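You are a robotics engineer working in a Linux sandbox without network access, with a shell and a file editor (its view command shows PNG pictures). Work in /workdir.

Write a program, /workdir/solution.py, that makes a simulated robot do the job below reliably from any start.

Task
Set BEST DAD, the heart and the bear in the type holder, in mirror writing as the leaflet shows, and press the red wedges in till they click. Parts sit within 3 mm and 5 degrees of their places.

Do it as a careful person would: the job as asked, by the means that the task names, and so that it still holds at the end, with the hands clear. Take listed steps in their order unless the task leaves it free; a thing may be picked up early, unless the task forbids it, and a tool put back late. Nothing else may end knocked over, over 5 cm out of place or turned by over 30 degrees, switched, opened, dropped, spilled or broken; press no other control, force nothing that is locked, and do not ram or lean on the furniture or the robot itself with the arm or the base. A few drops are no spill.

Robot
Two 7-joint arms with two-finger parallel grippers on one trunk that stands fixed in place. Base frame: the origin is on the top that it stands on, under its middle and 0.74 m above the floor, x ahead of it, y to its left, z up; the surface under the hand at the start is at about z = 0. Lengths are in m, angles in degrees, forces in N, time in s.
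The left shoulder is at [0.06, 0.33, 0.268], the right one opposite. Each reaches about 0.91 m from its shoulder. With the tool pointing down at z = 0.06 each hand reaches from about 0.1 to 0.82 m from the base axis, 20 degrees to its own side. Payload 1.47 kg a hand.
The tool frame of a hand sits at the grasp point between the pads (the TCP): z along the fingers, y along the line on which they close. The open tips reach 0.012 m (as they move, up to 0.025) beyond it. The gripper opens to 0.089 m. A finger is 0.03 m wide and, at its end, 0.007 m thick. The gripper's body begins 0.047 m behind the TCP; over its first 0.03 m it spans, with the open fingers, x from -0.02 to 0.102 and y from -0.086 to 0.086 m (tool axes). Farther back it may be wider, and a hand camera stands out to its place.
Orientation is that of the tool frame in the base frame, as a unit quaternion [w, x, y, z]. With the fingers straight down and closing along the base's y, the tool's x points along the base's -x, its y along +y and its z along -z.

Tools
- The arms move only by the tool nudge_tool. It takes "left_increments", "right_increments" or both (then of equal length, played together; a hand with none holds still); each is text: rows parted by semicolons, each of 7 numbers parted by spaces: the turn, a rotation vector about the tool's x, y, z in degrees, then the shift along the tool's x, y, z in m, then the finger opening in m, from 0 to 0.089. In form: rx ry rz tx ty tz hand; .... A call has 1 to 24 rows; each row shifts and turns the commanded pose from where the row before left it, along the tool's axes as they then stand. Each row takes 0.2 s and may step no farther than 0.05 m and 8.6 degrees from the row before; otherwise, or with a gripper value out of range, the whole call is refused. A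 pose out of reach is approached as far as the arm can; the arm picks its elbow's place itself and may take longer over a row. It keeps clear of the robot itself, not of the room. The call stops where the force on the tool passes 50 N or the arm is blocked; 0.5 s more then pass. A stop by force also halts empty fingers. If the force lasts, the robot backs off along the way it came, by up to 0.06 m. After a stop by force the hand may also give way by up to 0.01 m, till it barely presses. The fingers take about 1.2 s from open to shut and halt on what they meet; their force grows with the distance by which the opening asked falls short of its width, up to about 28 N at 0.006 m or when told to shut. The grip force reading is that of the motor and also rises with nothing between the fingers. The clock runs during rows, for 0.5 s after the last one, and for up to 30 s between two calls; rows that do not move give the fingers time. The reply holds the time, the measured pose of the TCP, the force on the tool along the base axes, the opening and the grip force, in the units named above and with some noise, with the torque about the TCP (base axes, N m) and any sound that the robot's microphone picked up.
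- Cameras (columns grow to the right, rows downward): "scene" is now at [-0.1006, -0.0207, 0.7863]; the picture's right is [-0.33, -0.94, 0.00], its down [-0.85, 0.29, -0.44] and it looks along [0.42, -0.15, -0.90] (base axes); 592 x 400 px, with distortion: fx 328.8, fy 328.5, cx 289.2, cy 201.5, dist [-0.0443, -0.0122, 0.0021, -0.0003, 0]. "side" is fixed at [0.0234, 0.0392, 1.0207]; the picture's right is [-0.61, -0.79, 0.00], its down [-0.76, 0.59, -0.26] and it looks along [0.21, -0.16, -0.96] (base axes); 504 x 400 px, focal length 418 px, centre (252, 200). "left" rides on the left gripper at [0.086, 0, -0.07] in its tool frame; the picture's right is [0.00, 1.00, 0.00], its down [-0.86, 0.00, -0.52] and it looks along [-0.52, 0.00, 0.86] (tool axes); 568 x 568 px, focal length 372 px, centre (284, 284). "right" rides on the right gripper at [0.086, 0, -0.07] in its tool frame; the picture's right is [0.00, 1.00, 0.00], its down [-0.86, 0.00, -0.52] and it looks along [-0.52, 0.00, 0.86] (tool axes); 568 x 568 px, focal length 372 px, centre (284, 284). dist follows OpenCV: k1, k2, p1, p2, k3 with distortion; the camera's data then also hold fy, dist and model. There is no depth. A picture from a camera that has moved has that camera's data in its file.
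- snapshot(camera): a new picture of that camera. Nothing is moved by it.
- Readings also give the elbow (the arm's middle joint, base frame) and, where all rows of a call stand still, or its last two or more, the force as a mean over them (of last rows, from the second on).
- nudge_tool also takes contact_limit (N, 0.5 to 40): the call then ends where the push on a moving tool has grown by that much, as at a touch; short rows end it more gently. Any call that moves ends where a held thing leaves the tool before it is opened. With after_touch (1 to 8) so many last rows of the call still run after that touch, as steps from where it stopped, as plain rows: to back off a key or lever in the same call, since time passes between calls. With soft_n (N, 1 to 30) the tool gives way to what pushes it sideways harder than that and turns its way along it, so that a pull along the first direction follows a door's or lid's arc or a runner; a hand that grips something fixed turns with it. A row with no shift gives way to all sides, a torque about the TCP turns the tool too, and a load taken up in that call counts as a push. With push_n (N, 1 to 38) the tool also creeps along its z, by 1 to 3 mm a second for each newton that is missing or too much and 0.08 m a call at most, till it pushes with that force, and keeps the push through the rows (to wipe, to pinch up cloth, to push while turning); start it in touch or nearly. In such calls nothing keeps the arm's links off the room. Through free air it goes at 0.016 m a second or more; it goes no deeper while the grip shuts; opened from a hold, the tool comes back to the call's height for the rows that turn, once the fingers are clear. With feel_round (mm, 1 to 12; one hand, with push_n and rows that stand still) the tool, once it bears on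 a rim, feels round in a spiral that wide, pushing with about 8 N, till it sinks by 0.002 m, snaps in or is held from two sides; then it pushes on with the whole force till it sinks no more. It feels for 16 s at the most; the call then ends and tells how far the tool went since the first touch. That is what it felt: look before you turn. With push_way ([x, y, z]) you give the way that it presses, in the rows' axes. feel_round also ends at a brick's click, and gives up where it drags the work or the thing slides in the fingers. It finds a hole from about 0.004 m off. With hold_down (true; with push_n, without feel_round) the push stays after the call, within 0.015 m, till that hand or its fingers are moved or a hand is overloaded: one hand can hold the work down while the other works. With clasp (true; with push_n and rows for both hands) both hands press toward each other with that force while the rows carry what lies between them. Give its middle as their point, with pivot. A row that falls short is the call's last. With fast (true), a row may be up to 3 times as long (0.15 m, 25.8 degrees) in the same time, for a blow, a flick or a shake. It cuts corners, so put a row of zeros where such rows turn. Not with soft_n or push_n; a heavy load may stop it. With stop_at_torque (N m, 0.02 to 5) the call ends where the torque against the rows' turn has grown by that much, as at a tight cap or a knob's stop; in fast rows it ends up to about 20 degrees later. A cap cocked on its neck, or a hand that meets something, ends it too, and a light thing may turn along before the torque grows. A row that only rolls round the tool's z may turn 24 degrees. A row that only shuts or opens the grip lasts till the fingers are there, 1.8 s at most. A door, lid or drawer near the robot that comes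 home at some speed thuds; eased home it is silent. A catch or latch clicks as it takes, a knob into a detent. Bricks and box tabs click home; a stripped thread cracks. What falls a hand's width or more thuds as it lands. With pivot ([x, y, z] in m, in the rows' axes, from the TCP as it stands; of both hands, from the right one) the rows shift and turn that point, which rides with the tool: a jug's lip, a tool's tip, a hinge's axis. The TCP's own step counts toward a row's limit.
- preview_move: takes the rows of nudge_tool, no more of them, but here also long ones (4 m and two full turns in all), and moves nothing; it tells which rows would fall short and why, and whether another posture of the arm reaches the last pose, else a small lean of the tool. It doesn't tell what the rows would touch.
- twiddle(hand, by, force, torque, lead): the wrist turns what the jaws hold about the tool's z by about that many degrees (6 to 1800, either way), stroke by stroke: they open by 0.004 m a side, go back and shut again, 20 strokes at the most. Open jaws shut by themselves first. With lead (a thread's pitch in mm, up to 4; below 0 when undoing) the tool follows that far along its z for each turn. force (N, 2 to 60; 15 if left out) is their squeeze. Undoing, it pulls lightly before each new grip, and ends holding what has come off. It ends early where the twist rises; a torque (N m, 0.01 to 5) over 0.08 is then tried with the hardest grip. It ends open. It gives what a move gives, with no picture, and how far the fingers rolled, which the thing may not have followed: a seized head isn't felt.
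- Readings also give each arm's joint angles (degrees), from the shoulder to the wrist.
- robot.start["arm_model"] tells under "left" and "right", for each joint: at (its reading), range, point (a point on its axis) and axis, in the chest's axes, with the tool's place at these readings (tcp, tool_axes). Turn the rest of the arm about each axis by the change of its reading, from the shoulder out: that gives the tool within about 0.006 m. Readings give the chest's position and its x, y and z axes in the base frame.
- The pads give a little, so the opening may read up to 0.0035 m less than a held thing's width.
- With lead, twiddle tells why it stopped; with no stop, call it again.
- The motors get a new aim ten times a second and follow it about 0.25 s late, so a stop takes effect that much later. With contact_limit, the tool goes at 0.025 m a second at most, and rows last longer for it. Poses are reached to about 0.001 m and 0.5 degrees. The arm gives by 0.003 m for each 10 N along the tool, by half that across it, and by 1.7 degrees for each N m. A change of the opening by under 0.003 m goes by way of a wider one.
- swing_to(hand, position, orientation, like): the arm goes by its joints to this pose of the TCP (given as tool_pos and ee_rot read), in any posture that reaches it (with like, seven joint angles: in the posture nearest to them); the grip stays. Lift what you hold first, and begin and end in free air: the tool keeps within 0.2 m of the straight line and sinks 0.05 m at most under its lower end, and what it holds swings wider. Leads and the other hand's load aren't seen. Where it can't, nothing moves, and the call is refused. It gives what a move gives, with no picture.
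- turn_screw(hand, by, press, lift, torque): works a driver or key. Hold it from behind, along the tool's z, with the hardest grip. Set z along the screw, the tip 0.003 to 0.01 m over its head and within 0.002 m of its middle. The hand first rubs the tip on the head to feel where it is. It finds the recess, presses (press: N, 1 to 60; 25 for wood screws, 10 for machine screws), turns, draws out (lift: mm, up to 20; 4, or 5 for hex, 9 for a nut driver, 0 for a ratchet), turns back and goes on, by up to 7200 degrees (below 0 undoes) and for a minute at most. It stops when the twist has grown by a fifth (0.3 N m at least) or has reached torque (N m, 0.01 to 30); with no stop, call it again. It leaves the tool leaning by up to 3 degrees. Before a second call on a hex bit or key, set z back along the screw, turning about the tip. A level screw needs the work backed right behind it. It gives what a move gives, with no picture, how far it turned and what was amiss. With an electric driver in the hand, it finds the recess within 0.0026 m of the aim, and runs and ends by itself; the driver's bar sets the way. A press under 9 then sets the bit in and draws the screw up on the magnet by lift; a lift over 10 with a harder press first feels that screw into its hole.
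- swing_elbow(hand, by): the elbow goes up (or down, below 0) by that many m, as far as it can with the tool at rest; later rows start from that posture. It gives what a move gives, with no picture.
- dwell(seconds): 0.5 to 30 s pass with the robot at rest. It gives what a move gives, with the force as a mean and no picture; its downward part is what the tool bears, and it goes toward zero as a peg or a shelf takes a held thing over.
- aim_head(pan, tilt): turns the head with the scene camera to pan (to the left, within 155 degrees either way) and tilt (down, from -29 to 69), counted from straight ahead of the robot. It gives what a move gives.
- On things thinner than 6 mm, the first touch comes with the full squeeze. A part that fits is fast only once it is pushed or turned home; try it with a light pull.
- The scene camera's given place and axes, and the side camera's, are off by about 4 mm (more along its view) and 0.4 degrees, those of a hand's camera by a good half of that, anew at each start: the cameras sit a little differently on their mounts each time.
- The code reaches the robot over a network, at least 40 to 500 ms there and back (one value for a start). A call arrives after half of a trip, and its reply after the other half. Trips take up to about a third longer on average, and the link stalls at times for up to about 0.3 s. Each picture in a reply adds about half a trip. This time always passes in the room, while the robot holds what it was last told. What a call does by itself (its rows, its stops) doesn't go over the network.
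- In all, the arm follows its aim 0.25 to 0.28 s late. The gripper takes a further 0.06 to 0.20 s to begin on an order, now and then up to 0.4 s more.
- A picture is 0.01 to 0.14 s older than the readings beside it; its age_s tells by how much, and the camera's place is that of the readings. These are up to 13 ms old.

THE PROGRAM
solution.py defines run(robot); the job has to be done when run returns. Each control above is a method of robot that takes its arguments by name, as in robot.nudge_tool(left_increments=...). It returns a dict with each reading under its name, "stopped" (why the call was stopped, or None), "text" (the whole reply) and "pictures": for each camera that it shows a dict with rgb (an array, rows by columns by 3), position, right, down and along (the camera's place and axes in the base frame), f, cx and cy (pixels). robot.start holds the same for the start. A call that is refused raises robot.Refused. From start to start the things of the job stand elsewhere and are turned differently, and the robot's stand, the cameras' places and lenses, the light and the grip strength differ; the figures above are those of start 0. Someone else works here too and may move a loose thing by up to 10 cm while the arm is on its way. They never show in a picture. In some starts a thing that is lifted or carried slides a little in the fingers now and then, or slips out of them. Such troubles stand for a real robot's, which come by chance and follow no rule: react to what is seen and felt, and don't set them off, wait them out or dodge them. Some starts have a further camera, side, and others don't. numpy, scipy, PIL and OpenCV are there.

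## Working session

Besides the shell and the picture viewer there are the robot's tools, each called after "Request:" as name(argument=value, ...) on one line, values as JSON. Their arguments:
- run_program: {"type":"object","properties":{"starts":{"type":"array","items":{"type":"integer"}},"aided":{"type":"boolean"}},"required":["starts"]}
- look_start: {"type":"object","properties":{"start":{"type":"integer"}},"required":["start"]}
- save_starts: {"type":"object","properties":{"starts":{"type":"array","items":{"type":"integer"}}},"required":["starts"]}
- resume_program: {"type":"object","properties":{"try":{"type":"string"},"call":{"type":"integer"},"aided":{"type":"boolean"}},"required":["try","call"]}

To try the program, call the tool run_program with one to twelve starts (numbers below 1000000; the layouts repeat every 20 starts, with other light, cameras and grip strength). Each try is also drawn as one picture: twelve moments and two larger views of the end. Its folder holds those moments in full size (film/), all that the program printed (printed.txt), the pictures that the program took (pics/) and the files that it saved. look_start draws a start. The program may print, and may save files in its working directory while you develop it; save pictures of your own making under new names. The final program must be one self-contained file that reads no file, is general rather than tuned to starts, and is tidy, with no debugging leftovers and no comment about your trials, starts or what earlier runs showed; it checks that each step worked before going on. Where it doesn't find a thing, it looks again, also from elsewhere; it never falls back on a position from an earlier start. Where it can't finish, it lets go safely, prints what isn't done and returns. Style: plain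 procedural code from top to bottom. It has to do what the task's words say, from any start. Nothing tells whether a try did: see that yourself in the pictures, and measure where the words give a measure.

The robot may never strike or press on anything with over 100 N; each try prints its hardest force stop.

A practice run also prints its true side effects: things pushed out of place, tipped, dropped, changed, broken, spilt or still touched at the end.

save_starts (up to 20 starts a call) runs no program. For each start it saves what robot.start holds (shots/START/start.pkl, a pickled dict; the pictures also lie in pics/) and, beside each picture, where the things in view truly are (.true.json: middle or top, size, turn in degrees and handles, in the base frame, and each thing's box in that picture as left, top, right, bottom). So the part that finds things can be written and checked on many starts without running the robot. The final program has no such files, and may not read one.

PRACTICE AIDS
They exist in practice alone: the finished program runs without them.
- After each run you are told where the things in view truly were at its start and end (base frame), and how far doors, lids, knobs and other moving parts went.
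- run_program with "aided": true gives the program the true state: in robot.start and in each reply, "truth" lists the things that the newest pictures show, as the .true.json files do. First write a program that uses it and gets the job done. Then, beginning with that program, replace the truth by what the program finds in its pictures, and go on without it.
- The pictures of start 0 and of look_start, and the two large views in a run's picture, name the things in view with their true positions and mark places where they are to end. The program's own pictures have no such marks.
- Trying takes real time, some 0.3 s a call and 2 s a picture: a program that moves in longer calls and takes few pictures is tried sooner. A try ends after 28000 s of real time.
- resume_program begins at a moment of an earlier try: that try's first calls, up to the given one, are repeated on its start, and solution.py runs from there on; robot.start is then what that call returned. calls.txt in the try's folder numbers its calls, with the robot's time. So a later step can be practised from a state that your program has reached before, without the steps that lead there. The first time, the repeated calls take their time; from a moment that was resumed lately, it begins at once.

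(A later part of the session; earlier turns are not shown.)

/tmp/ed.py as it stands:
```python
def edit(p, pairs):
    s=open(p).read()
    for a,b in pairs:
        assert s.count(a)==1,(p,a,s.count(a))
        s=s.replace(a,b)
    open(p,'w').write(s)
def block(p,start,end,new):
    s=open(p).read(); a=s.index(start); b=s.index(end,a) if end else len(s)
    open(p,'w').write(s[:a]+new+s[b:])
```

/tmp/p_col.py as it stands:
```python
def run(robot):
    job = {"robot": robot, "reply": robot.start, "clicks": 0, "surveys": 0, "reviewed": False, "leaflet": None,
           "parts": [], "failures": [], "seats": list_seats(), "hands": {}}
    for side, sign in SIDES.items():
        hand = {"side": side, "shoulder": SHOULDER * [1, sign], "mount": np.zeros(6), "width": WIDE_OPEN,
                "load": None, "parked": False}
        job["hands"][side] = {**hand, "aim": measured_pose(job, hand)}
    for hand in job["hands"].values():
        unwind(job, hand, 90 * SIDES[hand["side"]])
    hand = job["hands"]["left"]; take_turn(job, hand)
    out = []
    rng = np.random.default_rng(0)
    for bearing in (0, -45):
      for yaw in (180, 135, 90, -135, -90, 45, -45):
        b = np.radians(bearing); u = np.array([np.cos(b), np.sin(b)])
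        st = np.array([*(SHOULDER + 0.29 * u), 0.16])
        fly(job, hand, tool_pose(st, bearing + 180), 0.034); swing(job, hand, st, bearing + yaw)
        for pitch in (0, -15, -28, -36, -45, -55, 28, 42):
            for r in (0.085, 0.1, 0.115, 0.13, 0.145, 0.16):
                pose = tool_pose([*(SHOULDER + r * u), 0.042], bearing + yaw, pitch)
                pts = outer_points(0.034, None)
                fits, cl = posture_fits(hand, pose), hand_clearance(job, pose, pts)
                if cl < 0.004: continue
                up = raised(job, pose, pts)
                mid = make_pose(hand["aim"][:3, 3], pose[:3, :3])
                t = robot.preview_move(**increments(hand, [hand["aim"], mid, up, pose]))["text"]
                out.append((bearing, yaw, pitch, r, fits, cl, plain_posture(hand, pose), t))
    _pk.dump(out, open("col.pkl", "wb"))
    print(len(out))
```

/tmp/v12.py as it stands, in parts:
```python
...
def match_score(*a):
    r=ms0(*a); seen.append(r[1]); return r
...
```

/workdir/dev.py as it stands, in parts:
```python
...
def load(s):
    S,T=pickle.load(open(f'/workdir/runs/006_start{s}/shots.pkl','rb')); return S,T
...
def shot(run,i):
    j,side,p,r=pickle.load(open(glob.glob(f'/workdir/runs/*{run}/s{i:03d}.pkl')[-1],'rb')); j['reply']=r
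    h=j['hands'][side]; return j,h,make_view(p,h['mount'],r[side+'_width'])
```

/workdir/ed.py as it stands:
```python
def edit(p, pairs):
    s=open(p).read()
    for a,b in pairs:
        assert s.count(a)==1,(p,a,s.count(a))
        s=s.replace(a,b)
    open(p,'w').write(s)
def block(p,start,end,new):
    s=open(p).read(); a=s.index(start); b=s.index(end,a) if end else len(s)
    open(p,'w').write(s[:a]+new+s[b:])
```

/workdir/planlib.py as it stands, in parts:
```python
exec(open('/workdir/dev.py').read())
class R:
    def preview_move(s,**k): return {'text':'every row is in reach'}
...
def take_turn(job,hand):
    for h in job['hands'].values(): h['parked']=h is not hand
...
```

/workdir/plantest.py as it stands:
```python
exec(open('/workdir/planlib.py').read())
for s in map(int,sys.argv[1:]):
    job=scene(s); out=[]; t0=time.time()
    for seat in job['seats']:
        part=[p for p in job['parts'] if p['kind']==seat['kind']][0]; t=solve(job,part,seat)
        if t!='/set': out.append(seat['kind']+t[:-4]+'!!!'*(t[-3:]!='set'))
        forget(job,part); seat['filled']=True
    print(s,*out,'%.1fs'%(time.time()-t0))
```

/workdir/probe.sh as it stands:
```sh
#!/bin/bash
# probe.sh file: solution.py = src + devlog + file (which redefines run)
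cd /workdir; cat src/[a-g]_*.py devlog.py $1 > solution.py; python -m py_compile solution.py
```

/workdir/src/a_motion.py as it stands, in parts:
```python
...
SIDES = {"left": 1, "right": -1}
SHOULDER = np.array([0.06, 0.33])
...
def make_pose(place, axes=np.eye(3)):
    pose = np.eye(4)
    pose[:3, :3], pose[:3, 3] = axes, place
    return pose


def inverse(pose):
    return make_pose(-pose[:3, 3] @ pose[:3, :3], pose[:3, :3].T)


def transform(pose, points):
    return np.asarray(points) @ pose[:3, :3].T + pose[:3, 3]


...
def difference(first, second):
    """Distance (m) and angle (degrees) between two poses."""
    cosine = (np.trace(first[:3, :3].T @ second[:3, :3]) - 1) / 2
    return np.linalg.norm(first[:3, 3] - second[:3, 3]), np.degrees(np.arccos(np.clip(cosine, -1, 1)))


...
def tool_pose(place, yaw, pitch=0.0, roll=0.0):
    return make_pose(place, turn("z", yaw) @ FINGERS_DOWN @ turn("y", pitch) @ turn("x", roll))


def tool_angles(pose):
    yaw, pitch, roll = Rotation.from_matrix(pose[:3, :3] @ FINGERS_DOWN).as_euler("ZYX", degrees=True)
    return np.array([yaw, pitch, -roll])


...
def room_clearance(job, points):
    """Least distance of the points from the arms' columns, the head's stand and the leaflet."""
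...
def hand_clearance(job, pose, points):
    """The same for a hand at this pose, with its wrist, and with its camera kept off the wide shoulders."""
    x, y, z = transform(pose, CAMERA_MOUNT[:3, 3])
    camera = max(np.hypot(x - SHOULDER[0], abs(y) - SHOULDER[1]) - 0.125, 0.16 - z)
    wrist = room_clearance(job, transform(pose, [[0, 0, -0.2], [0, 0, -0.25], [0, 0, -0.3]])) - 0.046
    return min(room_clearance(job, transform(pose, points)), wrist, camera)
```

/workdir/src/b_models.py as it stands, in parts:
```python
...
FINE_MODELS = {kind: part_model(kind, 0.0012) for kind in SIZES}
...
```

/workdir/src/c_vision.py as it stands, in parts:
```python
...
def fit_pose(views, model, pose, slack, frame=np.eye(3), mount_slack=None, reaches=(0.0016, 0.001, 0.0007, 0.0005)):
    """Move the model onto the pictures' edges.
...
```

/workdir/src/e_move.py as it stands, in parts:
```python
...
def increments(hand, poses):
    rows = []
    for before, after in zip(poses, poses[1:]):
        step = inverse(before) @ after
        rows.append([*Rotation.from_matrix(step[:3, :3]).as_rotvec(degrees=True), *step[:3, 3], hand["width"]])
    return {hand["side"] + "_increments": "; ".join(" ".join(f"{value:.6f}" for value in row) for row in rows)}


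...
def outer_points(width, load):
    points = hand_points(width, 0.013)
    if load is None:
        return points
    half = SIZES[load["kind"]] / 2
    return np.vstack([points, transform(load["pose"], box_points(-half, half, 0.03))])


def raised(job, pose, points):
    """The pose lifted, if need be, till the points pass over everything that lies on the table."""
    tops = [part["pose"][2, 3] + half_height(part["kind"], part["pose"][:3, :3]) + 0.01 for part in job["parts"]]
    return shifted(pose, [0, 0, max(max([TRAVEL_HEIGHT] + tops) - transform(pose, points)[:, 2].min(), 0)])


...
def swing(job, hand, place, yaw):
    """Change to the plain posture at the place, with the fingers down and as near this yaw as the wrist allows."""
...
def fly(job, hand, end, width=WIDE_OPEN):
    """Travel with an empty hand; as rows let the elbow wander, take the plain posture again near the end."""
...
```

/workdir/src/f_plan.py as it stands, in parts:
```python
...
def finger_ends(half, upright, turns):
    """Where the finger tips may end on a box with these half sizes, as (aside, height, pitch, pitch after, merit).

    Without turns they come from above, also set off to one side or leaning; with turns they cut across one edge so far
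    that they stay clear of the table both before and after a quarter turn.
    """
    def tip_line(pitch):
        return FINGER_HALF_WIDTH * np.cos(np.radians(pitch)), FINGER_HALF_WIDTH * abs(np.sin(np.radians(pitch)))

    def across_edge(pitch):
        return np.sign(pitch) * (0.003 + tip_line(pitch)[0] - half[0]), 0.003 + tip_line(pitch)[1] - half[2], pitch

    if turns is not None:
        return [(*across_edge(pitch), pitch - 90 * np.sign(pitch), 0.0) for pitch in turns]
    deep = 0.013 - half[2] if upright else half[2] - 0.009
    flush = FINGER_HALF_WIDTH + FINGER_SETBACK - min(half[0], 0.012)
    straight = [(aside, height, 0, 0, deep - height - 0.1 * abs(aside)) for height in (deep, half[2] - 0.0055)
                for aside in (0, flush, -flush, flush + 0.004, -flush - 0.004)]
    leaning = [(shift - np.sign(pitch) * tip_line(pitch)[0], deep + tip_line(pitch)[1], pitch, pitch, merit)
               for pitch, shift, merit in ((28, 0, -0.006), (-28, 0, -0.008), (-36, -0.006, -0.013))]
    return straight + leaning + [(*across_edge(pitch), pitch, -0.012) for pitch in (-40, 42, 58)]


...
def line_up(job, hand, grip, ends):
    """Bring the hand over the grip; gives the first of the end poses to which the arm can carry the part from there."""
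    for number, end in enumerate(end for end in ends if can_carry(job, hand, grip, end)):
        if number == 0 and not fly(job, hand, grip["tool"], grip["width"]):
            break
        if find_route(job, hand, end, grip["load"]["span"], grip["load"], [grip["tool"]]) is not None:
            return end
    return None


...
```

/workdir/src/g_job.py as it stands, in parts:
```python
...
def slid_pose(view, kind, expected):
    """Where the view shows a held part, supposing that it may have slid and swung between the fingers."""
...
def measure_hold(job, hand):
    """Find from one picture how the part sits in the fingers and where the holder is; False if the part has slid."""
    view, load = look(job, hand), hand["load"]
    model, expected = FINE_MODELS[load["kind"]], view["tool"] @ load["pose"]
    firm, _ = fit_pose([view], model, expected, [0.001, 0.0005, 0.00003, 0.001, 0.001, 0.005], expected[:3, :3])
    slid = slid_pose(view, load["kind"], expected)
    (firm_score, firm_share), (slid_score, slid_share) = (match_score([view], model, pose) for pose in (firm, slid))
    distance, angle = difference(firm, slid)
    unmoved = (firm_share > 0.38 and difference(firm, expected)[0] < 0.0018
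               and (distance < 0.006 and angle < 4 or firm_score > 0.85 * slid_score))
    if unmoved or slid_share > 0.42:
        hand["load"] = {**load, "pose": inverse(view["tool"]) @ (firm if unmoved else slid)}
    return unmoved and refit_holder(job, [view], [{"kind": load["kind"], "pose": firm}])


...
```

```bash
cd /workdir && cat > /tmp/c1.py <<'E'
import pickle,re,numpy as np
from itertools import groupby
o=pickle.load(open('runs/029_start97/col.pkl','rb'))
def code(t):
    if 'every row is in reach' in t: return 'ok'
    m=re.findall(r'row (\d+): ([^;]*); short by ([\d.]+) m',t)
    why={"meets the robot's body":'B'}
    return ''.join(f"{r}{why.get(w,'?')}{float(s)*1000:.0f}" for r,w,s in m)+('+' if 'another posture' in t else '')
seen=set()
for k,g in groupby(o,key=lambda e:e[:3]):
    g=list(g); print(k,' '.join(f"{e[3]*1000:.0f}:{'F' if e[4] else '-'}{code(e[7])}({e[6][3]:.0f},{e[6][5]:.0f})" for e in g))
    for e in g: seen|=set(re.findall(r'row \d+: ([^;]*);',e[7]))
print(seen)
E
python /tmp/c1.py
```

```text
(0, 180, 0) 130:-2?25+(199,78) 145:-2?12+(194,56) 160:-3?26+(191,45)
(0, 180, -15) 100:-2?21(189,62) 115:-ok(186,56) 130:-ok(183,52) 145:-ok(180,49) 160:Fok(177,47)
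(0, 180, -28) 85:-2?25(180,61) 100:F2?8(178,59) 115:Fok(175,57) 130:Fok(172,56) 145:Fok(169,55) 160:Fok(166,55)
(0, 180, -36) 85:F2?26(174,62) 100:F2?10(171,61) 115:Fok(168,61) 130:Fok(165,61) 145:Fok(163,61) 160:Fok(160,61)
(0, 180, -45) 85:F2?27(167,65) 100:F2?12(164,65) 115:Fok(161,66) 130:Fok(158,66) 145:Fok(155,67) 160:Fok(152,68)
(0, 180, -55) 85:F2?16(160,70) 100:F2?3(157,71) 115:Fok(154,72) 130:Fok(151,74) 145:Fok(148,75) 160:Fok(145,76)
(0, 135, 0) 130:-2?25+(199,78) 145:-2?12+(194,56) 160:-3?26+(191,45)
(0, 135, -15) 115:-2?23+(188,59) 130:-ok(185,53) 145:-ok(183,49) 160:-ok(180,46)
(0, 135, -28) 100:-2?21(181,59) 115:F2?5(178,57) 130:Fok(175,55) 145:Fok(173,54) 160:Fok(170,53)
(0, 135, -36) 100:F2?22(175,61) 115:F2?6(172,60) 130:Fok(169,59) 145:Fok(167,59) 160:Fok(164,59)
(0, 135, -45) 100:F2?23(168,64) 115:F2?7(165,64) 130:Fok(163,64) 145:Fok(160,65) 160:Fok(157,65)
(0, 135, -55) 100:F2?16(161,70) 115:F3?59(158,70) 130:Fok(155,71) 145:Fok(153,72) 160:Fok(150,73)
(0, 135, 28) 160:-2?75+(198,50)
(0, 135, 42) 160:-2?98(199,68)
(0, 90, 0) 130:-2?25(199,78) 145:-2?12(194,56) 160:-3?21+(191,45)
(0, 90, -15) 130:-2?11(194,62) 145:-3?21(190,52) 160:-3?12+(187,45)
(0, 90, -28) 130:-2?8(186,56) 145:-3?13(184,53) 160:-ok(181,50)
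(0, 90, -36) 130:-2?23(181,58) 145:-3?13(179,56) 160:Fok(177,54)
(0, 90, -45) 130:F2?7(175,61) 145:Fok(173,60) 160:Fok(171,59)
(0, 90, -55) 130:F3?32(168,66) 145:Fok(167,66) 160:Fok(165,65)
(0, 90, 28) 130:-2?21(186,56) 145:-3?13(184,53) 160:-ok(181,50)
(0, 90, 42) 130:F2?7(177,60) 145:F3?12(175,58) 160:Fok(173,57)
(0, -135, 0) 130:-2?25+(199,78) 145:-2?12+(194,56) 160:-3?25+(191,45)
(0, -135, -15) 115:-2?23+(188,59) 130:-ok(185,53) 145:-ok(183,49) 160:-ok(180,46)
(0, -135, -28) 100:-2?21(181,59) 115:F2?5(178,57) 130:Fok(175,55) 145:Fok(173,54) 160:Fok(170,53)
(0, -135, -36) 100:F2?22(175,61) 115:F2?6(172,60) 130:Fok(169,59) 145:Fok(167,59) 160:Fok(164,59)
(0, -135, -45) 100:F2?23(168,64) 115:F2?6(165,64) 130:Fok(163,64) 145:Fok(160,65) 160:Fok(157,65)
(0, -135, -55) 100:F2?14(161,70) 115:F3?59(158,70) 130:Fok(155,71) 145:Fok(153,72) 160:Fok(150,73)
(0, -135, 28) 160:-2?73(198,50)
(0, -135, 42) 160:-2?88(199,68)
(0, -90, 0) 130:-2?25(199,78) 145:-2?12(194,56) 160:-3?25+(191,45)
(0, -90, -15) 130:-2?17(194,62) 145:-3?34(190,52) 160:-3?16+(187,45)
(0, -90, -28) 130:-2?21(186,56) 145:-3?14(184,53) 160:-ok(181,50)
(0, -90, -36) 130:-2?9(181,58) 145:-3?14(179,56) 160:Fok(177,54)
(0, -90, -45) 130:F2?6(175,61) 145:F3?12(173,60) 160:Fok(171,59)
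(0, -90, -55) 130:F3?57(168,66) 145:Fok(167,66) 160:Fok(165,65)
(0, -90, 28) 130:-2?8(186,56) 145:-3?14(184,53) 160:-ok(181,50)
(0, -90, 42) 130:F2?21(177,60) 145:F3?15(175,58) 160:Fok(173,57)
(0, 45, 0) 130:-2?25(199,78) 145:-2?12+(194,56) 160:-3?25+(191,45)
(0, 45, -15) 160:-2?38+(203,77)
(0, 45, -28) 160:-2?73(198,50)
(0, 45, -36) 160:-2?76(197,55)
(0, 45, -45) 160:-2?85(195,61)
(0, 45, -55) 160:-2?91(186,61)
(0, 45, 28) 115:F2?5(178,57) 130:Fok(175,55) 145:Fok(173,54) 160:Fok(170,53)
(0, 45, 42) 100:-2?22(170,63) 115:-2?6(168,63) 130:-ok(165,63) 145:-ok(162,63) 160:-ok(160,63)
(0, -45, 0) 130:-2?36(199,78) 145:-2?23+(194,56) 160:-2?10+(191,45)
(0, -45, -15) 160:-2?43+(203,77)
(0, -45, -28) 160:-2?74(198,50)
(0, -45, -36) 160:-2?91(197,55)
(0, -45, -45) 160:-2?102(195,61)
(0, -45, -55) 160:-2?102(186,61)
(0, -45, 28) 115:F2?5(178,57) 130:Fok(175,55) 145:Fok(173,54) 160:Fok(170,53)
(0, -45, 42) 100:-2?23(170,63) 115:-2?6(168,63) 130:-ok(165,63) 145:-ok(162,63) 160:-ok(160,63)
(-45, 180, 0) 130:-2?24+(199,78) 145:-2?12+(194,56) 160:-3?21+(191,45)
(-45, 180, -15) 100:-2?20+(189,62) 115:-ok(186,56) 130:-ok(183,52) 145:-ok(180,49) 160:Fok(177,47)
(-45, 180, -28) 85:-2?22(180,61) 100:F2?5(178,59) 115:Fok(175,57) 130:Fok(172,56) 145:Fok(169,55) 160:Fok(166,55)
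(-45, 180, -36) 85:F2?23(174,62) 100:F2?8(171,61) 115:Fok(168,61) 130:Fok(165,61) 145:Fok(163,61) 160:Fok(160,61)
(-45, 180, -45) 85:F2?25(167,65) 100:F2?8(164,65) 115:Fok(161,66) 130:Fok(158,66) 145:Fok(155,67) 160:Fok(152,68)
(-45, 180, -55) 85:F2?13(160,70) 100:F3?59(157,71) 115:Fok(154,72) 130:Fok(151,74) 145:Fok(148,75) 160:Fok(145,76)
(-45, 135, 0) 130:-2?25+(199,78) 145:-2?12+(194,56) 160:-3?25+(191,45)
(-45, 135, -15) 115:-ok(188,59) 130:-ok(185,53) 145:-ok(183,49) 160:-ok(180,46)
(-45, 135, -28) 100:-2?16(181,59) 115:Fok(178,57) 130:Fok(175,55) 145:Fok(173,54) 160:Fok(170,53)
(-45, 135, -36) 100:F2?17(175,61) 115:Fok(172,60) 130:Fok(169,59) 145:Fok(167,59) 160:Fok(164,59)
(-45, 135, -45) 100:F2?17(168,64) 115:Fok(165,64) 130:Fok(163,64) 145:Fok(160,65) 160:Fok(157,65)
(-45, 135, -55) 100:F2?9(161,70) 115:F3?51(158,70) 130:Fok(155,71) 145:Fok(153,72) 160:Fok(150,73)
(-45, 135, 28) 160:-2?74+(198,50)
(-45, 135, 42) 160:-2?101(199,68)
(-45, 90, 0) 130:-2?24(199,78) 145:-2?12(194,56) 160:-3?21+(191,45)
(-45, 90, -15) 130:-2?6(194,62) 145:-3?21+(190,52) 160:-3?12+(187,45)
(-45, 90, -28) 130:-3?17(186,56) 145:-ok(184,53) 160:-ok(181,50)
(-45, 90, -36) 130:-3?18(181,58) 145:-ok(179,56) 160:Fok(177,54)
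(-45, 90, -45) 130:F3?17(175,61) 145:Fok(173,60)
(-45, 90, 28) 130:-2?21(186,56) 145:-3?10(184,53) 160:-ok(181,50)
(-45, 90, 42) 130:F2?4(177,60) 145:F3?10(175,58) 160:Fok(173,57)
(-45, -135, 0) 130:-2?24+(199,78) 145:-2?12+(194,56) 160:-3?21+(191,45)
(-45, -135, -15) 115:-ok(188,59) 130:-ok(185,53) 145:-ok(183,49) 160:-ok(180,46)
(-45, -135, -28) 100:-2?16(181,59) 115:Fok(178,57) 130:Fok(175,55) 145:Fok(173,54) 160:Fok(170,53)
(-45, -135, -36) 100:F2?15(175,61) 115:Fok(172,60) 130:Fok(169,59) 145:Fok(167,59) 160:Fok(164,59)
(-45, -135, -45) 100:F2?17(168,64) 115:Fok(165,64) 130:Fok(163,64) 145:Fok(160,65) 160:Fok(157,65)
(-45, -135, -55) 100:F2?9(161,70) 115:Fok(158,70) 130:Fok(155,71) 145:Fok(153,72) 160:Fok(150,73)
(-45, -135, 28) 160:-2?73(198,50)
(-45, -135, 42) 160:-2?88(199,68)
(-45, -90, 0) 130:-2?24(199,78) 145:-2?12(194,56) 160:-3?21+(191,45)
(-45, -90, -15) 130:-2?15(194,62) 145:-3?33(190,52) 160:-3?11(187,45)
(-45, -90, -28) 130:-2?21(186,56) 145:-3?11(184,53) 160:-ok(181,50)
(-45, -90, -36) 130:-2?6(181,58) 145:-3?11(179,56) 160:Fok(177,54)
(-45, -90, -45) 130:F3?35(175,61) 145:Fok(173,60) 160:Fok(171,59)
(-45, -90, -55) 130:F3?33(168,66) 145:Fok(167,66) 160:Fok(165,65)
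(-45, -90, 28) 130:-3?17(186,56) 145:-ok(184,53) 160:-ok(181,50)
(-45, -90, 42) 130:F3?19(177,60) 145:Fok(175,58) 160:Fok(173,57)
(-45, 45, 0) 130:-2?24+(199,78) 145:-2?12+(194,56) 160:-3?21+(191,45)
(-45, 45, -15) 160:-2?37+(203,77)
(-45, 45, -28) 160:-2?64(198,50)
(-45, 45, -36) 160:-2?78+(197,55)
(-45, 45, -45) 160:-2?85(195,61)
(-45, 45, -55) 160:-2?78(186,61)
(-45, 45, 28) 115:Fok(178,57) 130:Fok(175,55) 145:Fok(173,54) 160:Fok(170,53)
(-45, 45, 42) 100:-2?15(170,63) 115:-ok(168,63) 130:-ok(165,63) 145:-ok(162,63) 160:-ok(160,63)
(-45, -45, 0) 130:-2?35+(199,78) 145:-2?22+(194,56) 160:-2?10+(191,45)
(-45, -45, -15) 160:-2?43+(203,77)
(-45, -45, -28) 160:-2?74+(198,50)
(-45, -45, -36) 160:-2?91(197,55)
(-45, -45, -45) 160:-2?104(195,61)
(-45, -45, -55) 160:-2?104(186,61)
(-45, -45, 28) 115:Fok(178,57) 130:Fok(175,55) 145:Fok(173,54) 160:Fok(170,53)
(-45, -45, 42) 100:-2?17(170,63) 115:-ok(168,63) 130:-ok(165,63) 145:-ok(162,63) 160:-ok(160,63)
{'joint 4 at its end (1 is at the shoulder)', "the arm would meet the robot's body", 'joint 2, 4 at its end (1 is at the shoulder)', 'joint 4, 7 at its end (1 is at the shoulder)'}
```

```bash
cd /workdir && cat > /tmp/c2.py <<'E'
exec(open('/workdir/dev.py').read())
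import re
o=pickle.load(open('runs/029_start97/col.pkl','rb'))
job={'parts':[],'leaflet':None}
D=[]
for b,yaw,pitch,r,fits,cl,q,t in o:
    if q[3]>186: continue
    u=np.array([np.cos(np.radians(b)),np.sin(np.radians(b))])
    pose=tool_pose([*(SHOULDER+r*u),0.042],b+yaw,pitch); up=raised(job,pose,outer_points(0.034,None))
    ok='every row' in t
    if not ok and 'body' not in t: continue
    D.append((b,yaw,pitch,r,ok,pose,up,t))
best=[]
for h in np.arange(0,0.06,0.003):
  for z in np.arange(-0.03,0.026,0.004):
    for x in (0,0.005,0.01,0.015):
      P=np.array([[sx*x,sy*h,z] for sx in (1,-1) for sy in (1,0,-1)])
      d=np.array([np.linalg.norm(transform(e[5],P)[:,:2]-SHOULDER,axis=1).min() for e in D]); ok=np.array([e[4] for e in D])
      for R in np.arange(0.08,0.135,0.001):
        best.append((((d>R)&~ok).sum()*2+((d<=R)&ok).sum(),((d>R)&~ok).sum(),h,z,x,R))
best.sort(); print(len(D))
for b in best[:12]: print(np.round(b,3).tolist())
_,_,h,z,x,R=best[0]
P=np.array([[sx*x,sy*h,z] for sx in (1,-1) for sy in (1,0,-1)])
for e in D:
    d=np.linalg.norm(transform(e[5],P)[:,:2]-SHOULDER,axis=1).min()
    if (d>R)!=e[4]: print(e[:5],round(d,4),e[7][:150].replace('\n',' '))
E
python /tmp/c2.py
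```

```text
246
[25.0, 2.0, 0.039, -0.006, 0.0, 0.107]
[25.0, 2.0, 0.042, -0.006, 0.0, 0.105]
[25.0, 2.0, 0.042, -0.002, 0.0, 0.104]
[25.0, 2.0, 0.042, -0.002, 0.0, 0.105]
[25.0, 2.0, 0.045, -0.002, 0.0, 0.102]
[25.0, 2.0, 0.045, -0.002, 0.0, 0.103]
[25.0, 2.0, 0.045, 0.002, 0.0, 0.101]
[25.0, 2.0, 0.048, -0.002, 0.0, 0.102]
[25.0, 2.0, 0.048, 0.002, 0.0, 0.1]
[25.0, 3.0, 0.027, -0.022, 0.0, 0.119]
[28.0, 2.0, 0.018, -0.03, 0.0, 0.129]
[28.0, 2.0, 0.021, -0.03, 0.0, 0.126]
(0, 90, -45, 0.145, True) 0.1061 every row is in reach
(0, 90, -55, 0.145, True) 0.1061 every row is in reach
(0, -90, -55, 0.145, True) 0.1061 every row is in reach
(0, 45, -55, 0.16, False) 0.1312 left hand would fall short: row 2, 3 (row 2: the arm would meet the robot's body; short by 0.091 m and 0.0 degrees; no clear posture reaches the last 
(0, -45, -55, 0.16, False) 0.1312 left hand would fall short: row 2, 3 (row 2: the arm would meet the robot's body; short by 0.102 m and 0.0 degrees; no clear posture reaches the last 
(-45, 135, -28, 0.115, True) 0.0942 every row is in reach
(-45, 135, -36, 0.115, True) 0.0948 every row is in reach
(-45, 135, -45, 0.115, True) 0.0955 every row is in reach
(-45, 90, -28, 0.145, True) 0.106 every row is in reach
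(-45, 90, -36, 0.145, True) 0.1061 every row is in reach
(-45, 90, -45, 0.145, True) 0.1061 every row is in reach
(-45, -135, -28, 0.115, True) 0.0942 every row is in reach
(-45, -135, -36, 0.115, True) 0.0948 every row is in reach
(-45, -135, -45, 0.115, True) 0.0955 every row is in reach
(-45, -135, -55, 0.115, True) 0.0961 every row is in reach
(-45, -90, -45, 0.145, True) 0.1061 every row is in reach
(-45, -90, -55, 0.145, True) 0.1061 every row is in reach
(-45, -90, 28, 0.145, True) 0.106 every row is in reach
(-45, -90, 42, 0.145, True) 0.1061 every row is in reach
(-45, 45, 28, 0.115, True) 0.0942 every row is in reach
(-45, 45, 42, 0.115, True) 0.0952 every row is in reach
(-45, -45, 28, 0.115, True) 0.0942 every row is in reach
(-45, -45, 42, 0.115, True) 0.0952 every row is in reach
```

```bash
cd /workdir && python - <<'E'
s=open('/tmp/p_col.py').read()
a=s.index('    hand = job["hands"]["left"]')
s=s[:a]+'''    out = []
    for side, sign in SIDES.items():
      hand = job["hands"][side]; take_turn(job, hand)
      for bearing in (0, -30, -60, -85):
        b = np.radians(bearing * sign); u = np.array([np.cos(b), np.sin(b)])
        st = np.array([*(hand["shoulder"] + 0.25 * u), 0.18])
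        if bearing < -70: st = np.array([*(hand["shoulder"] + 0.25 * np.array([0.5, -0.866 * sign])), 0.18])
        if not fly(job, hand, tool_pose(st, bearing * sign + 180), 0.034): print("no fly", side, bearing)
        swing(job, hand, st, bearing * sign + 180)
        for yaw in (180, 160, 135, -135, 90):
          for pitch, z, width in ((-28, 0.04, 0.034), (-40, 0.04, 0.034), (-40, 0.06, 0.034), (-40, 0.08, 0.034), (-40, 0.04, 0.02), (-40, 0.04, 0.06)):
                rs = np.arange(0.16, 0.085, -0.0035)
                poses = [tool_pose([*(hand["shoulder"] + r * u), z], bearing * sign + yaw, pitch) for r in rs]
                mid = tool_pose([*(hand["shoulder"] + 0.22 * u), z + 0.03], bearing * sign + yaw, pitch)
                t = robot.preview_move(**increments({**hand, "width": width}, [hand["aim"], mid] + poses))["text"]
                out.append((side, bearing, yaw, pitch, z, width, rs, t))
    _pk.dump(out, open("col.pkl", "wb"))
    print(len(out))
'''
open('/tmp/p_col2.py','w').write(s)
E
./probe.sh /tmp/p_col2.py
```

```text
(no output)
```

Request:
run_program(starts=[97], aided=true)

```text
start 97: the program ran to its end; ended at 94 s after 298 calls; force stops 0; side effects: none; picture: runs/030_start97/film.png
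truly, at the start (base frame, m): wood type letter middle [0.189, -0.092, 0.02], turned 26.0 degrees; wood type letter middle [0.166, 0.14, 0.02], turned 134.0 degrees; wood type letter middle [0.346, 0.102, 0.02], turned 64.0 degrees; wood type letter middle [0.41, 0.323, 0.011], turned 166.0 degrees; wood type letter middle [0.36, -0.001, 0.02], turned 66.0 degrees; wood type letter middle [0.093, -0.084, 0.011], turned -128.0 degrees; heart block middle [0.281, 0.204, 0.02], turned -89.0 degrees; bear block middle [0.158, 0.044, 0.019], turned 99.0 degrees; locking wedge middle [0.12, 0.104, 0.01], turned 169.0 degrees; locking wedge middle [0.366, 0.04, 0.019], turned 30.0 degrees; locking wedge middle [0.406, 0.079, 0.011], turned 79.0 degrees; type leaflet middle [0.538, 0.106, 0.133], turned -91.0 degrees; type holder middle [0.27, 0.05, 0.017], turned -90.0 degrees; guest towel middle [0.397, 0.599, 0.023], its own corners [[0.522, 0.628, 0.001], [0.409, 0.641, 0.004], [0.251, 0.656, 0.003], [0.384, 0.557, 0.017]], 18% lying open; setting board middle [0.27, 0.05, 0.008], turned -90.0 degrees
truly, at the end (base frame, m): wood type letter middle [0.189, -0.092, 0.02], turned 26.0 degrees; wood type letter middle [0.166, 0.14, 0.02], turned 134.0 degrees; wood type letter middle [0.346, 0.102, 0.02], turned 64.0 degrees; wood type letter middle [0.41, 0.323, 0.011], turned 166.0 degrees; wood type letter middle [0.36, -0.001, 0.02], turned 66.0 degrees; wood type letter middle [0.165, 0.33, 0.011], turned -17.0 degrees; wood type letter middle [0.093, -0.084, 0.011], turned -128.0 degrees; heart block middle [0.281, 0.204, 0.02], turned -89.0 degrees; bear block middle [0.158, 0.044, 0.019], turned 99.0 degrees; locking wedge middle [0.12, 0.104, 0.01], turned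 169.0 degrees; locking wedge middle [0.366, 0.04, 0.019], turned 30.0 degrees; locking wedge middle [0.406, 0.079, 0.011], turned 79.0 degrees; type holder middle [0.27, 0.05, 0.017], turned -90.0 degrees; setting board middle [0.27, 0.05, 0.008], turned -90.0 degrees; guest towel middle [0.397, 0.599, 0.023], its own corners [[0.522, 0.628, 0.001], [0.409, 0.641, 0.004], [0.251, 0.656, 0.003], [0.384, 0.557, 0.017]], 18% lying open; type leaflet middle [0.538, 0.106, 0.133], turned -91.0 degrees
240
```

```bash
cd /workdir && cat > /tmp/c3.py <<'E'
import pickle,re,numpy as np
from itertools import groupby
o=pickle.load(open('runs/030_start97/col.pkl','rb'))
def lim(e):
    t=e[7]
    if 'every row' in t: return '<87 '
    m=re.search(r'\(row (\d+): ([^;]*);',t); n=int(m[1])
    return ('%3.0f'%(1000*e[6][n-2]) if n>1 else 'mid')+('B' if 'body' in m[2] else 'j')
for k,g in groupby(o,key=lambda e:e[:3]):
    print('%-22s'%str(k),' '.join(lim(e) for e in g))
E
python /tmp/c3.py
```

```text
('left', 0, 180)        97B 104B 104B 104B 104B 104B
('left', 0, 160)       104B 111B 111B 111B 111B 111B
('left', 0, 135)       111B 114B 114B 114B 114B 114B
('left', 0, -135)      111B 114B 114B 114B 114B 114B
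('left', 0, 90)        146B 142B 135B 128B 142B 142B
('left', -30, 180)      97B 104B 104B 104B 104B 104B
('left', -30, 160)     100B 107B 107B 107B 107B 107B
('left', -30, 135)     107B 114B 114B 114B 114B 114B
('left', -30, -135)    111B 114B 114B 114B 114B 114B
('left', -30, 90)      142B 135B 132B 121B 135B 135B
('left', -60, 180)      93B  97B  97B  97B  97B  97B
('left', -60, 160)      93B  97B 100B 100B  97B  97B
('left', -60, 135)     100B 104B 107B 107B 104B 104B
('left', -60, -135)    104B 104B 107B 107B 104B 104B
('left', -60, 90)      132B 125B 121B 121B 125B 125B
('left', -85, 180)      86B  90B  90B  90B  90B  90B
('left', -85, 160)     160B 160B 160B 160B 160B 160B
('left', -85, 135)     midB midB midB midB midB midB
('left', -85, -135)     97B  97B  97B  97B  97B  97B
('left', -85, 90)      132B 132B 128B 125B 132B 132B
('right', 0, 180)       97B 104B 104B 104B 104B 104B
('right', 0, 160)      104B 111B 111B 111B 111B 111B
('right', 0, 135)      111B 114B 114B 114B 114B 114B
('right', 0, -135)     111B 114B 114B 114B 114B 114B
('right', 0, 90)       146B 142B 135B 132B 142B 142B
('right', -30, 180)     97B 104B 104B 104B 104B 104B
('right', -30, 160)    104B 111B 111B 111B 111B 111B
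('right', -30, 135)    111B 111B 114B 114B 111B 111B
('right', -30, -135)   107B 114B 114B 114B 114B 114B
('right', -30, 90)     146B 142B 139B 132B 142B 142B
('right', -60, 180)     90B  97B  97B  97B  97B  97B
('right', -60, 160)     97B 104B 104B 104B 104B 104B
('right', -60, 135)    100B 104B 104B 104B 104B 104B
('right', -60, -135)   100B 104B 107B 107B 104B 104B
('right', -60, 90)     139B 139B 135B 125B 139B 139B
('right', -85, 180)     86B  90B  90B  90B  90B  90B
('right', -85, 160)     90B  97B  97B  97B  97B  97B
('right', -85, 135)     97B  97B  97B  97B  97B  97B
('right', -85, -135)   midB midB midB midB midB midB
('right', -85, 90)     132B 132B 128B 121B 132B 132B
```

```bash
cd /workdir && cat > /tmp/c4.py <<'E'
exec(open('/workdir/dev.py').read())
import re
from scipy.optimize import least_squares
o=pickle.load(open('runs/030_start97/col.pkl','rb'))
D=[]
for side,b,yaw,pitch,z,w,rs,t in o:
    m=re.search(r'\(row (\d+): ([^;]*);',t)
    if not m or int(m[1])<3: continue
    r=rs[int(m[1])-2]+0.00175; s=SIDES[side]; u=np.array([np.cos(np.radians(b*s)),np.sin(np.radians(b*s))])
    D.append((side,b,yaw,pitch,z,tool_pose([*(SHOULDER*[1,s]+r*u),z],b*s+yaw,pitch)))
def gap(p,pose):
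    cx,cy,h,z,R=p; P=transform(pose,[[0,-h,z],[0,h,z]])
    return np.hypot(P[:,0]-0.06-cx,np.abs(P[:,1])-0.33-cy).min()-R
for sel in (lambda e:e[2]!=90,lambda e:True):
    E=[e for e in D if sel(e)]
    f=least_squares(lambda p:[gap(p,e[5]) for e in E],[0.014,0,0.03,0.02,0.08]); print(np.round(f.x*1000,1),np.std(f.fun)*1000,f.fun.min()*1000,f.fun.max()*1000)
    print('yaw90',np.round([gap(f.x,e[5])*1000 for e in D if e[2]==90]))
E
python /tmp/c4.py
```

```text
[19.4 -2.2 21.4 32.8 67.5] 1.0832024966269724 -2.4221757567106788 2.9915397194202193
yaw90 [41. 39. 32. 25. 39. 39. 38. 31. 28. 18. 31. 31. 33. 26. 23. 23. 26. 26. 41. 41. 38. 34. 41. 41. 40. 38. 31. 27. 38. 38. 43. 41. 38. 31. 41. 41. 45. 46. 43. 33. 46. 46. 46. 48.
 45. 38. 48. 48.]
[ 12.3   2.6  12.9 -39.2 117.2] 5.527565400758814 -14.447961090257852 10.787685590204168
yaw90 [  7.   5.  -2.  -9.   5.   5.   8.   3.  -1. -11.   3.   3.   4.  -1.  -4.  -4.  -1.  -1.   9.  11.   7.   4.  11.  11.   6.   4.  -3.  -6.   4.   4.   9.   6.   2.  -4.   6.
   6.   7.   7.   4.  -6.   7.   7.   5.   6.   2.  -5.   6.   6.]
```

```bash
cd /workdir && python - <<'E'
from ed import *
edit('src/a_motion.py',[('''    """The same for a hand at this pose, with its wrist, and with its camera kept off the wide shoulders."""
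''','''    """The same for a hand with its wrist; its camera keeps off the wide shoulders, its tips off the guarded feet."""
'''),('''    return min(room_clearance(job, transform(pose, points)), wrist, camera)
''','''    x, y, _ = transform(pose, [[0, -0.021, 0.033], [0, 0.021, 0.033]]).T
    tips = np.hypot(x - SHOULDER[0] - 0.02, np.abs(y) - SHOULDER[1]).min() - 0.066
    return min(room_clearance(job, transform(pose, points)), wrist, camera, tips)
''')])
edit('src/f_plan.py',[('''    def across_edge(pitch):
        return np.sign(pitch) * (0.003 + tip_line(pitch)[0] - half[0]), 0.003 + tip_line(pitch)[1] - half[2], pitch
''','''    def across_edge(pitch, inset=0.003):
        return np.sign(pitch) * (inset + tip_line(pitch)[0] - half[0]), 0.003 + tip_line(pitch)[1] - half[2], pitch
'''),('''    return straight + leaning + [(*across_edge(pitch), pitch, -0.012) for pitch in (-40, 42, 58)]
''','''    low = [(*across_edge(pitch, inset), pitch, 0.3 * inset - 0.013)
           for pitch, inset in ((-40, 0.003), (42, 0.003), (58, 0.003), (-28, -0.004), (-28, -0.011))]
    return straight + leaning + low
'''),('''        if number == 0 and not fly(job, hand, grip["tool"], grip["width"]):
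            break
''','''        if number == 0 and not fly(job, hand, grip["tool"], grip["width"]):
            job["failures"].append(grip["tool"])
            break
''')])
edit('src/g_job.py',[('''    (firm_score, firm_share), (slid_score, slid_share) = (match_score([view], model, pose) for pose in (firm, slid))
    distance, angle = difference(firm, slid)
''','''    distance, angle = difference(firm, slid)
    if angle < 1.5 and difference(slid, expected)[0] < difference(firm, expected)[0]:
        firm = make_pose(slid[:3, 3], firm[:3, :3])
    (firm_score, firm_share), (slid_score, slid_share) = (match_score([view], model, pose) for pose in (firm, slid))
''')])
E
cat > /tmp/h2.py <<'E'
exec(open('/workdir/dev.py').read())
import re
from multiprocessing import Pool
def d(a,b):
    x=inverse(a)@b; return np.r_[x[:3,3]*1000,Rotation.from_matrix(x[:3,:3]).as_rotvec(degrees=True)]
def one(a):
    run,i,was=a
    j,h,v=shot(run,i); load=h['load']
    model, expected = FINE_MODELS[load["kind"]], v["tool"] @ load["pose"]
    firm, _ = fit_pose([v], model, expected, [0.001, 0.0005, 0.00003, 0.001, 0.001, 0.005], expected[:3, :3])
    slid=slid_pose(v,load['kind'],expected); f0=firm
    distance, angle = difference(firm, slid); sw=False
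    if angle < 1.5 and difference(slid, expected)[0] < difference(firm, expected)[0]:
        firm = make_pose(slid[:3, 3], firm[:3, :3]); sw=True
    (firm_score, firm_share), (slid_score, slid_share) = (match_score([v], model, pose) for pose in (firm, slid))
    un = (firm_share > 0.38 and difference(firm, expected)[0] < 0.0018 and (distance < 0.006 and angle < 4 or firm_score > 0.85 * slid_score))
    return run,i,was,bool(un),sw,load['kind'],tool_angles(v['tool'])[1],d(expected,f0),d(expected,slid),firm_share
A=[]
for f in sorted(glob.glob('/workdir/runs/02[348]_start*/log.txt')):
    for m in re.finditer(r'hold (True|False) pic (\d+)',open(f).read()): A.append((f.split('/')[-2],int(m[2]),m[1]=='True'))
R=Pool(4).map(one,A); print(len(R),sum(r[4] for r in R))
for r in R:
    if r[2]!=r[3] or not r[3] or r[4] and np.linalg.norm(r[7][:3]-r[8][:3])>0.7: print(r[0],r[1],r[2],r[3],r[4],r[5],'%.0f'%r[6],np.round(r[7],1),np.round(r[8],1),'%.2f'%r[9])
E
nproc; OMP_NUM_THREADS=1 python /tmp/h2.py
```

```text
2
312 40
023_start107 17 False False False B -36 [ 2.4  0.4  0.   0.   0.  -0. ] [1.  0.5 0.5 0.1 2.  0. ] 0.66
023_start116 61 True True True bear -36 [-1.1  0.  -0.  -0.  -0.   0.1] [ 0.5  0.4 -0.7  0.4 -0.4  0.3] 0.58
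023_start116 62 False False False bear -36 [-1.3  0.1 -0.   0.  -0.  -0. ] [  2.5   0.3   1.4  -0.5 -13.2   0.8] 0.49
023_start84 34 False True True S 0 [ 2.  -0.4 -0.   0.   0.   0.1] [ 1.6 -0.3 -0.4  0.1  1.5  0. ] 0.64
023_start84 79 False False False bear 0 [-0.4  0.3 -0.  -0.   0.  -0. ] [-0.2  0.3 -3.  -0.  -1.   0.1] 0.19
023_start94 65 True True True T 0 [-0.8  0.1  0.   0.  -0.   0.2] [-0.2  0.   0.6  0.1 -0.3  0.6] 0.71
023_start96 73 False False False bear -36 [-2.6 -0.2 -0.   0.   0.  -0.2] [ 0.7  0.5 -1.   0.7 -3.  -0.4] 0.52
024_start83 86 False False False wedge 28 [ 0.  -0.   0.   0.   0.   0.1] [-1.2 -0.2 -4.   0.3 10.6  0. ] 0.31
024_start88 61 False False False heart 28 [ 0.4 -0.1 -0.   0.   0.  -0. ] [ 0.2 -0.1 -1.6  0.   4.8 -0.1] 0.44
024_start88 76 False False False bear -0 [ 0.5 -0.2  0.   0.   0.  -0. ] [-0.2 -0.3 -5.6 -0.3 -0.5 -0. ] 0.14
028_start124 46 True True True A -36 [ 1.8  0.1  0.   0.   0.  -0.1] [ 0.9  0.1  0.2  0.3  1.  -0.1] 0.69
028_start92 35 False False False D -36 [-2.2 -0.2 -0.   0.   0.  -0. ] [-1.6 -0.3  0.   0.1 -3.2 -0. ] 0.73
028_start92 64 False True True wedge -36 [ 2.1 -0.4  0.  -0.   0.   0. ] [ 0.2 -0.4  0.8 -0.1 -0.4 -0. ] 0.78
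028_start92 76 False True True wedge -36 [ 2.3 -0.4  0.  -0.   0.   0. ] [ 0.3 -0.4  0.8  0.1  0.3 -0. ] 0.81
028_start92 88 False True True wedge -36 [ 1.7 -0.5  0.  -0.  -0.   0.1] [ 0.2 -0.5  0.6 -0.3  0.2  0.1] 0.80
028_start92 100 True True True wedge -36 [ 0.9 -0.4  0.   0.  -0.  -0. ] [ 0.1 -0.4  0.3  0.1 -0.3 -0.1] 0.79
```

```bash
cd /workdir && cat montecarlo.py planlib.py | head -120
```

```text
exec(open('/workdir/planlib.py').read())
rng=np.random.default_rng(int(sys.argv[1])); N=int(sys.argv[2])
J=[scene(s) for s in range(20)]
for zone in sys.argv[3:]:
    bad=[];n=0
    while n<N:
        job=J[rng.integers(20)]; job['seats']=list_seats(); k=rng.integers(12); seat=job['seats'][k]
        for q in job['seats'][:k]: q['filled']=True
        a=rng.uniform(-np.pi/2,np.pi/2); u=np.array([np.cos(a),np.sin(a)]); ex=.018*(seat['kind']=='bear')
        if zone=='pole': c=u*(rng.uniform(.078,.12)+ex)
        if zone=='col': c=np.array([.06,.33*rng.choice([-1,1])])+u*(rng.uniform(.095,.14)+ex)
        if zone=='leaf': c=transform(job['leaflet'],[rng.uniform(-.24,.24),-rng.uniform(.019,.04)-ex,0])[:2]
        if zone=='holder':
            h=rng.uniform([-.15,-.1],[.15,.1]); d=max(abs(h[0])-.093,abs(h[1])-.042)-ex
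            if not .02<d<.035: continue
            c=transform(job['holder'],[*h,0])[:2]
        if zone=='any': c=transform(job['holder'],[rng.uniform(-.35,.35),rng.uniform(-.25,.2),0])[:2]
        l=transform(inverse(job['board']),[*c,0]); bey=(np.abs(l[:2])-BOARD_SIZE[:2]/2).max()
        if abs(l[0])>.36 or c[0]<.04 or -.003<bey<.016+ex or room_clearance(job,np.array([[*c,0.005]]))<.012+ex: continue
        if max(abs(l[0])-.093,abs(l[1])-.042)<.02+ex or np.hypot(*c)<.078 or np.hypot(c[0]-.06,abs(c[1])-.33)<.095: continue
        rest=RESTS[rng.integers(1,6)] if rng.random()<.3 and seat['kind']!='bear' else np.eye(3)
        part=dict(kind=seat['kind'],pose=make_pose([*c,(.009 if bey<0 else 0)+half_height(seat['kind'],rest)],turn('z',rng.uniform(0,360))@rest),share=.7,lead=30,inspected=False)
        job['parts']=[part]; job['failures']=[]; d='%s %s %s %.0f'%(part['kind'],restname(part['pose']),np.round(c*1000),heading(part['pose']))+(' leaf %.0f %.0f'%(transform(inverse(job['leaflet']),[*c,0])[1]*1000,bey*1000) if zone=='leaf' else ''); n+=1
        t=solve(job,part,seat)
        if not t.endswith('set') or t.count('/')>4: bad.append(d+t)
    print(zone,len(bad),'of',n,bad[:8])
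exec(open('/workdir/dev.py').read())
class R:
    def preview_move(s,**k): return {'text':'every row is in reach'}
def fly(job,hand,end,width=WIDE_OPEN):
    place=station(job,hand,end); m=bearing_of(hand,place)+180
    hand['aim']=tool_pose(place,m+np.clip(wrapped(tool_angles(end)[0]-m),-145,145))
    return find_route(job,hand,end,width,None) is not None
def truth(s):
    best=[]
    for f in glob.glob(f'/workdir/shots/{s}/pics/*.true.json'):
        d=json.load(open(f)); d=d['things'] if isinstance(d,dict) else d
        d=[t for t in d if 'size' in t]
        for t in d:
            if not any(t['name']==b['name'] and t['centre']==b['centre'] for b in best): best.append(t)
    return best
def kindof(t):
    if 'wedge' in t['name']: return 'wedge'
    if 'heart' in t['name']: return 'heart'
    return [k for k in SIZES if abs(SIZES[k][0]-t['size'][0])<.0004][0]
def scene(s):
    T=truth(s); job=mkjob(T); lf=[t for t in T if t['name']=='type leaflet'][0]
    job.update(robot=R(),leaflet=make_pose([*lf['centre'][:2],0],turn('z',lf['yaw']))@make_pose([0,-0.0965,0]),seats=list_seats(),parts=[])
    job['hands']={k:dict(side=k,shoulder=np.array([.06,.33*g]),width=.089,load=None,parked=False,aim=tool_pose([.3,.1*g,.1],90*g)) for k,g in SIDES.items()}
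    for t in T:
        if t['name'][:4] in('type','sett'): continue
        k=kindof(t); rest=np.eye(3)
        if t['tilt']>80: rest=turn('x',90) if abs(t['foot_top_z'][1]-t['foot_top_z'][0]-.022)<.0006 else turn('y',90)
        job['parts'].append(dict(kind=k,pose=make_pose(t['centre'],turn('z',t['yaw'])@rest),share=.7,lead=30,inspected=False))
    return job
TXT=[]
def take_turn(job,hand):
    for h in job['hands'].values(): h['parked']=h is not hand
def inspect(*a): return True
def pick(*a): return True
def set_in(job,hand,seat): TXT.append('set'); return True
def shift_part(job,hand,part,plan):
    was=part['pose'][2,2]; part['pose']=plan[1]@plan[0]['load']['pose']
    TXT.append(('turn' if abs(was-part['pose'][2,2])>.5 else 'shift')+hand['side'][0]); return True
def solve(job,part,seat):
    TXT.clear()
    for step in range(7):
        r=with_either_hand(job,part,advance,seat)
        if r is None: TXT.append('None')
        if TXT[-1] in('set','None'): break
    return '/'+'/'.join(TXT)
```

```bash
cd /workdir && (OMP_NUM_THREADS=1 timeout 560 python montecarlo.py 1 150 col > /tmp/mc1.txt 2>&1 &) ; OMP_NUM_THREADS=1 timeout 560 python plantest.py $(seq 0 19) 2>&1 | cut -c1-220; sleep 20; cat /tmp/mc1.txt
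```

```text
0 E/turnl 6.2s
1 B/shiftl 6.8s
2 T/shiftr/turnr heart/shiftr/turnl 11.2s
3 E/shiftl/turnr T/turnr heart/shiftr bear/shiftl 13.3s
4 D/shiftr 6.6s
5 B/shiftr/turnr S/shiftr wedge/shiftr/turnr 10.7s
6 T/shiftl/turnl wedge/turnl 9.2s
7 E/shiftl 5.9s
8 B/shiftl/turnl S/shiftl/turnr A/shiftr 7.0s
9 bear/shiftr 5.9s
10 E/shiftl S/shiftl wedge/turnl 9.8s
11 T/shiftr/turnr 7.2s
12 B/shiftl 10.7s
13 T/shiftl/turnl 8.0s
14 7.4s
15 T/turnl wedge/shiftl/turnl 9.9s
16 B/shiftl S/shiftl/turnl T/turnr A/turnl wedge/shiftr 10.3s
17 T/shiftl A/shiftl D/shiftl wedge/shiftl/turnl 12.9s
18 B/shiftl/turnl 7.0s
19 D/turnl 8.1s
col 7 of 150 ['T -z 0 [ 117. -433.] -136/shiftr/turnr/shiftl/turnl/set', 'wedge +z 0 [151. 364.] 165/None', 'wedge -z 0 [158. 249.] -165/shiftl/turnl/shiftl/turnl/set', 'T +z 0 [ 155. -297.] -20/None', 'E +z 0 [ 163. -331.] 121/None', 'T +z 0 [ 144. -282.] 85/None', 'B +z 0 [147. 273.] 174/None']
```

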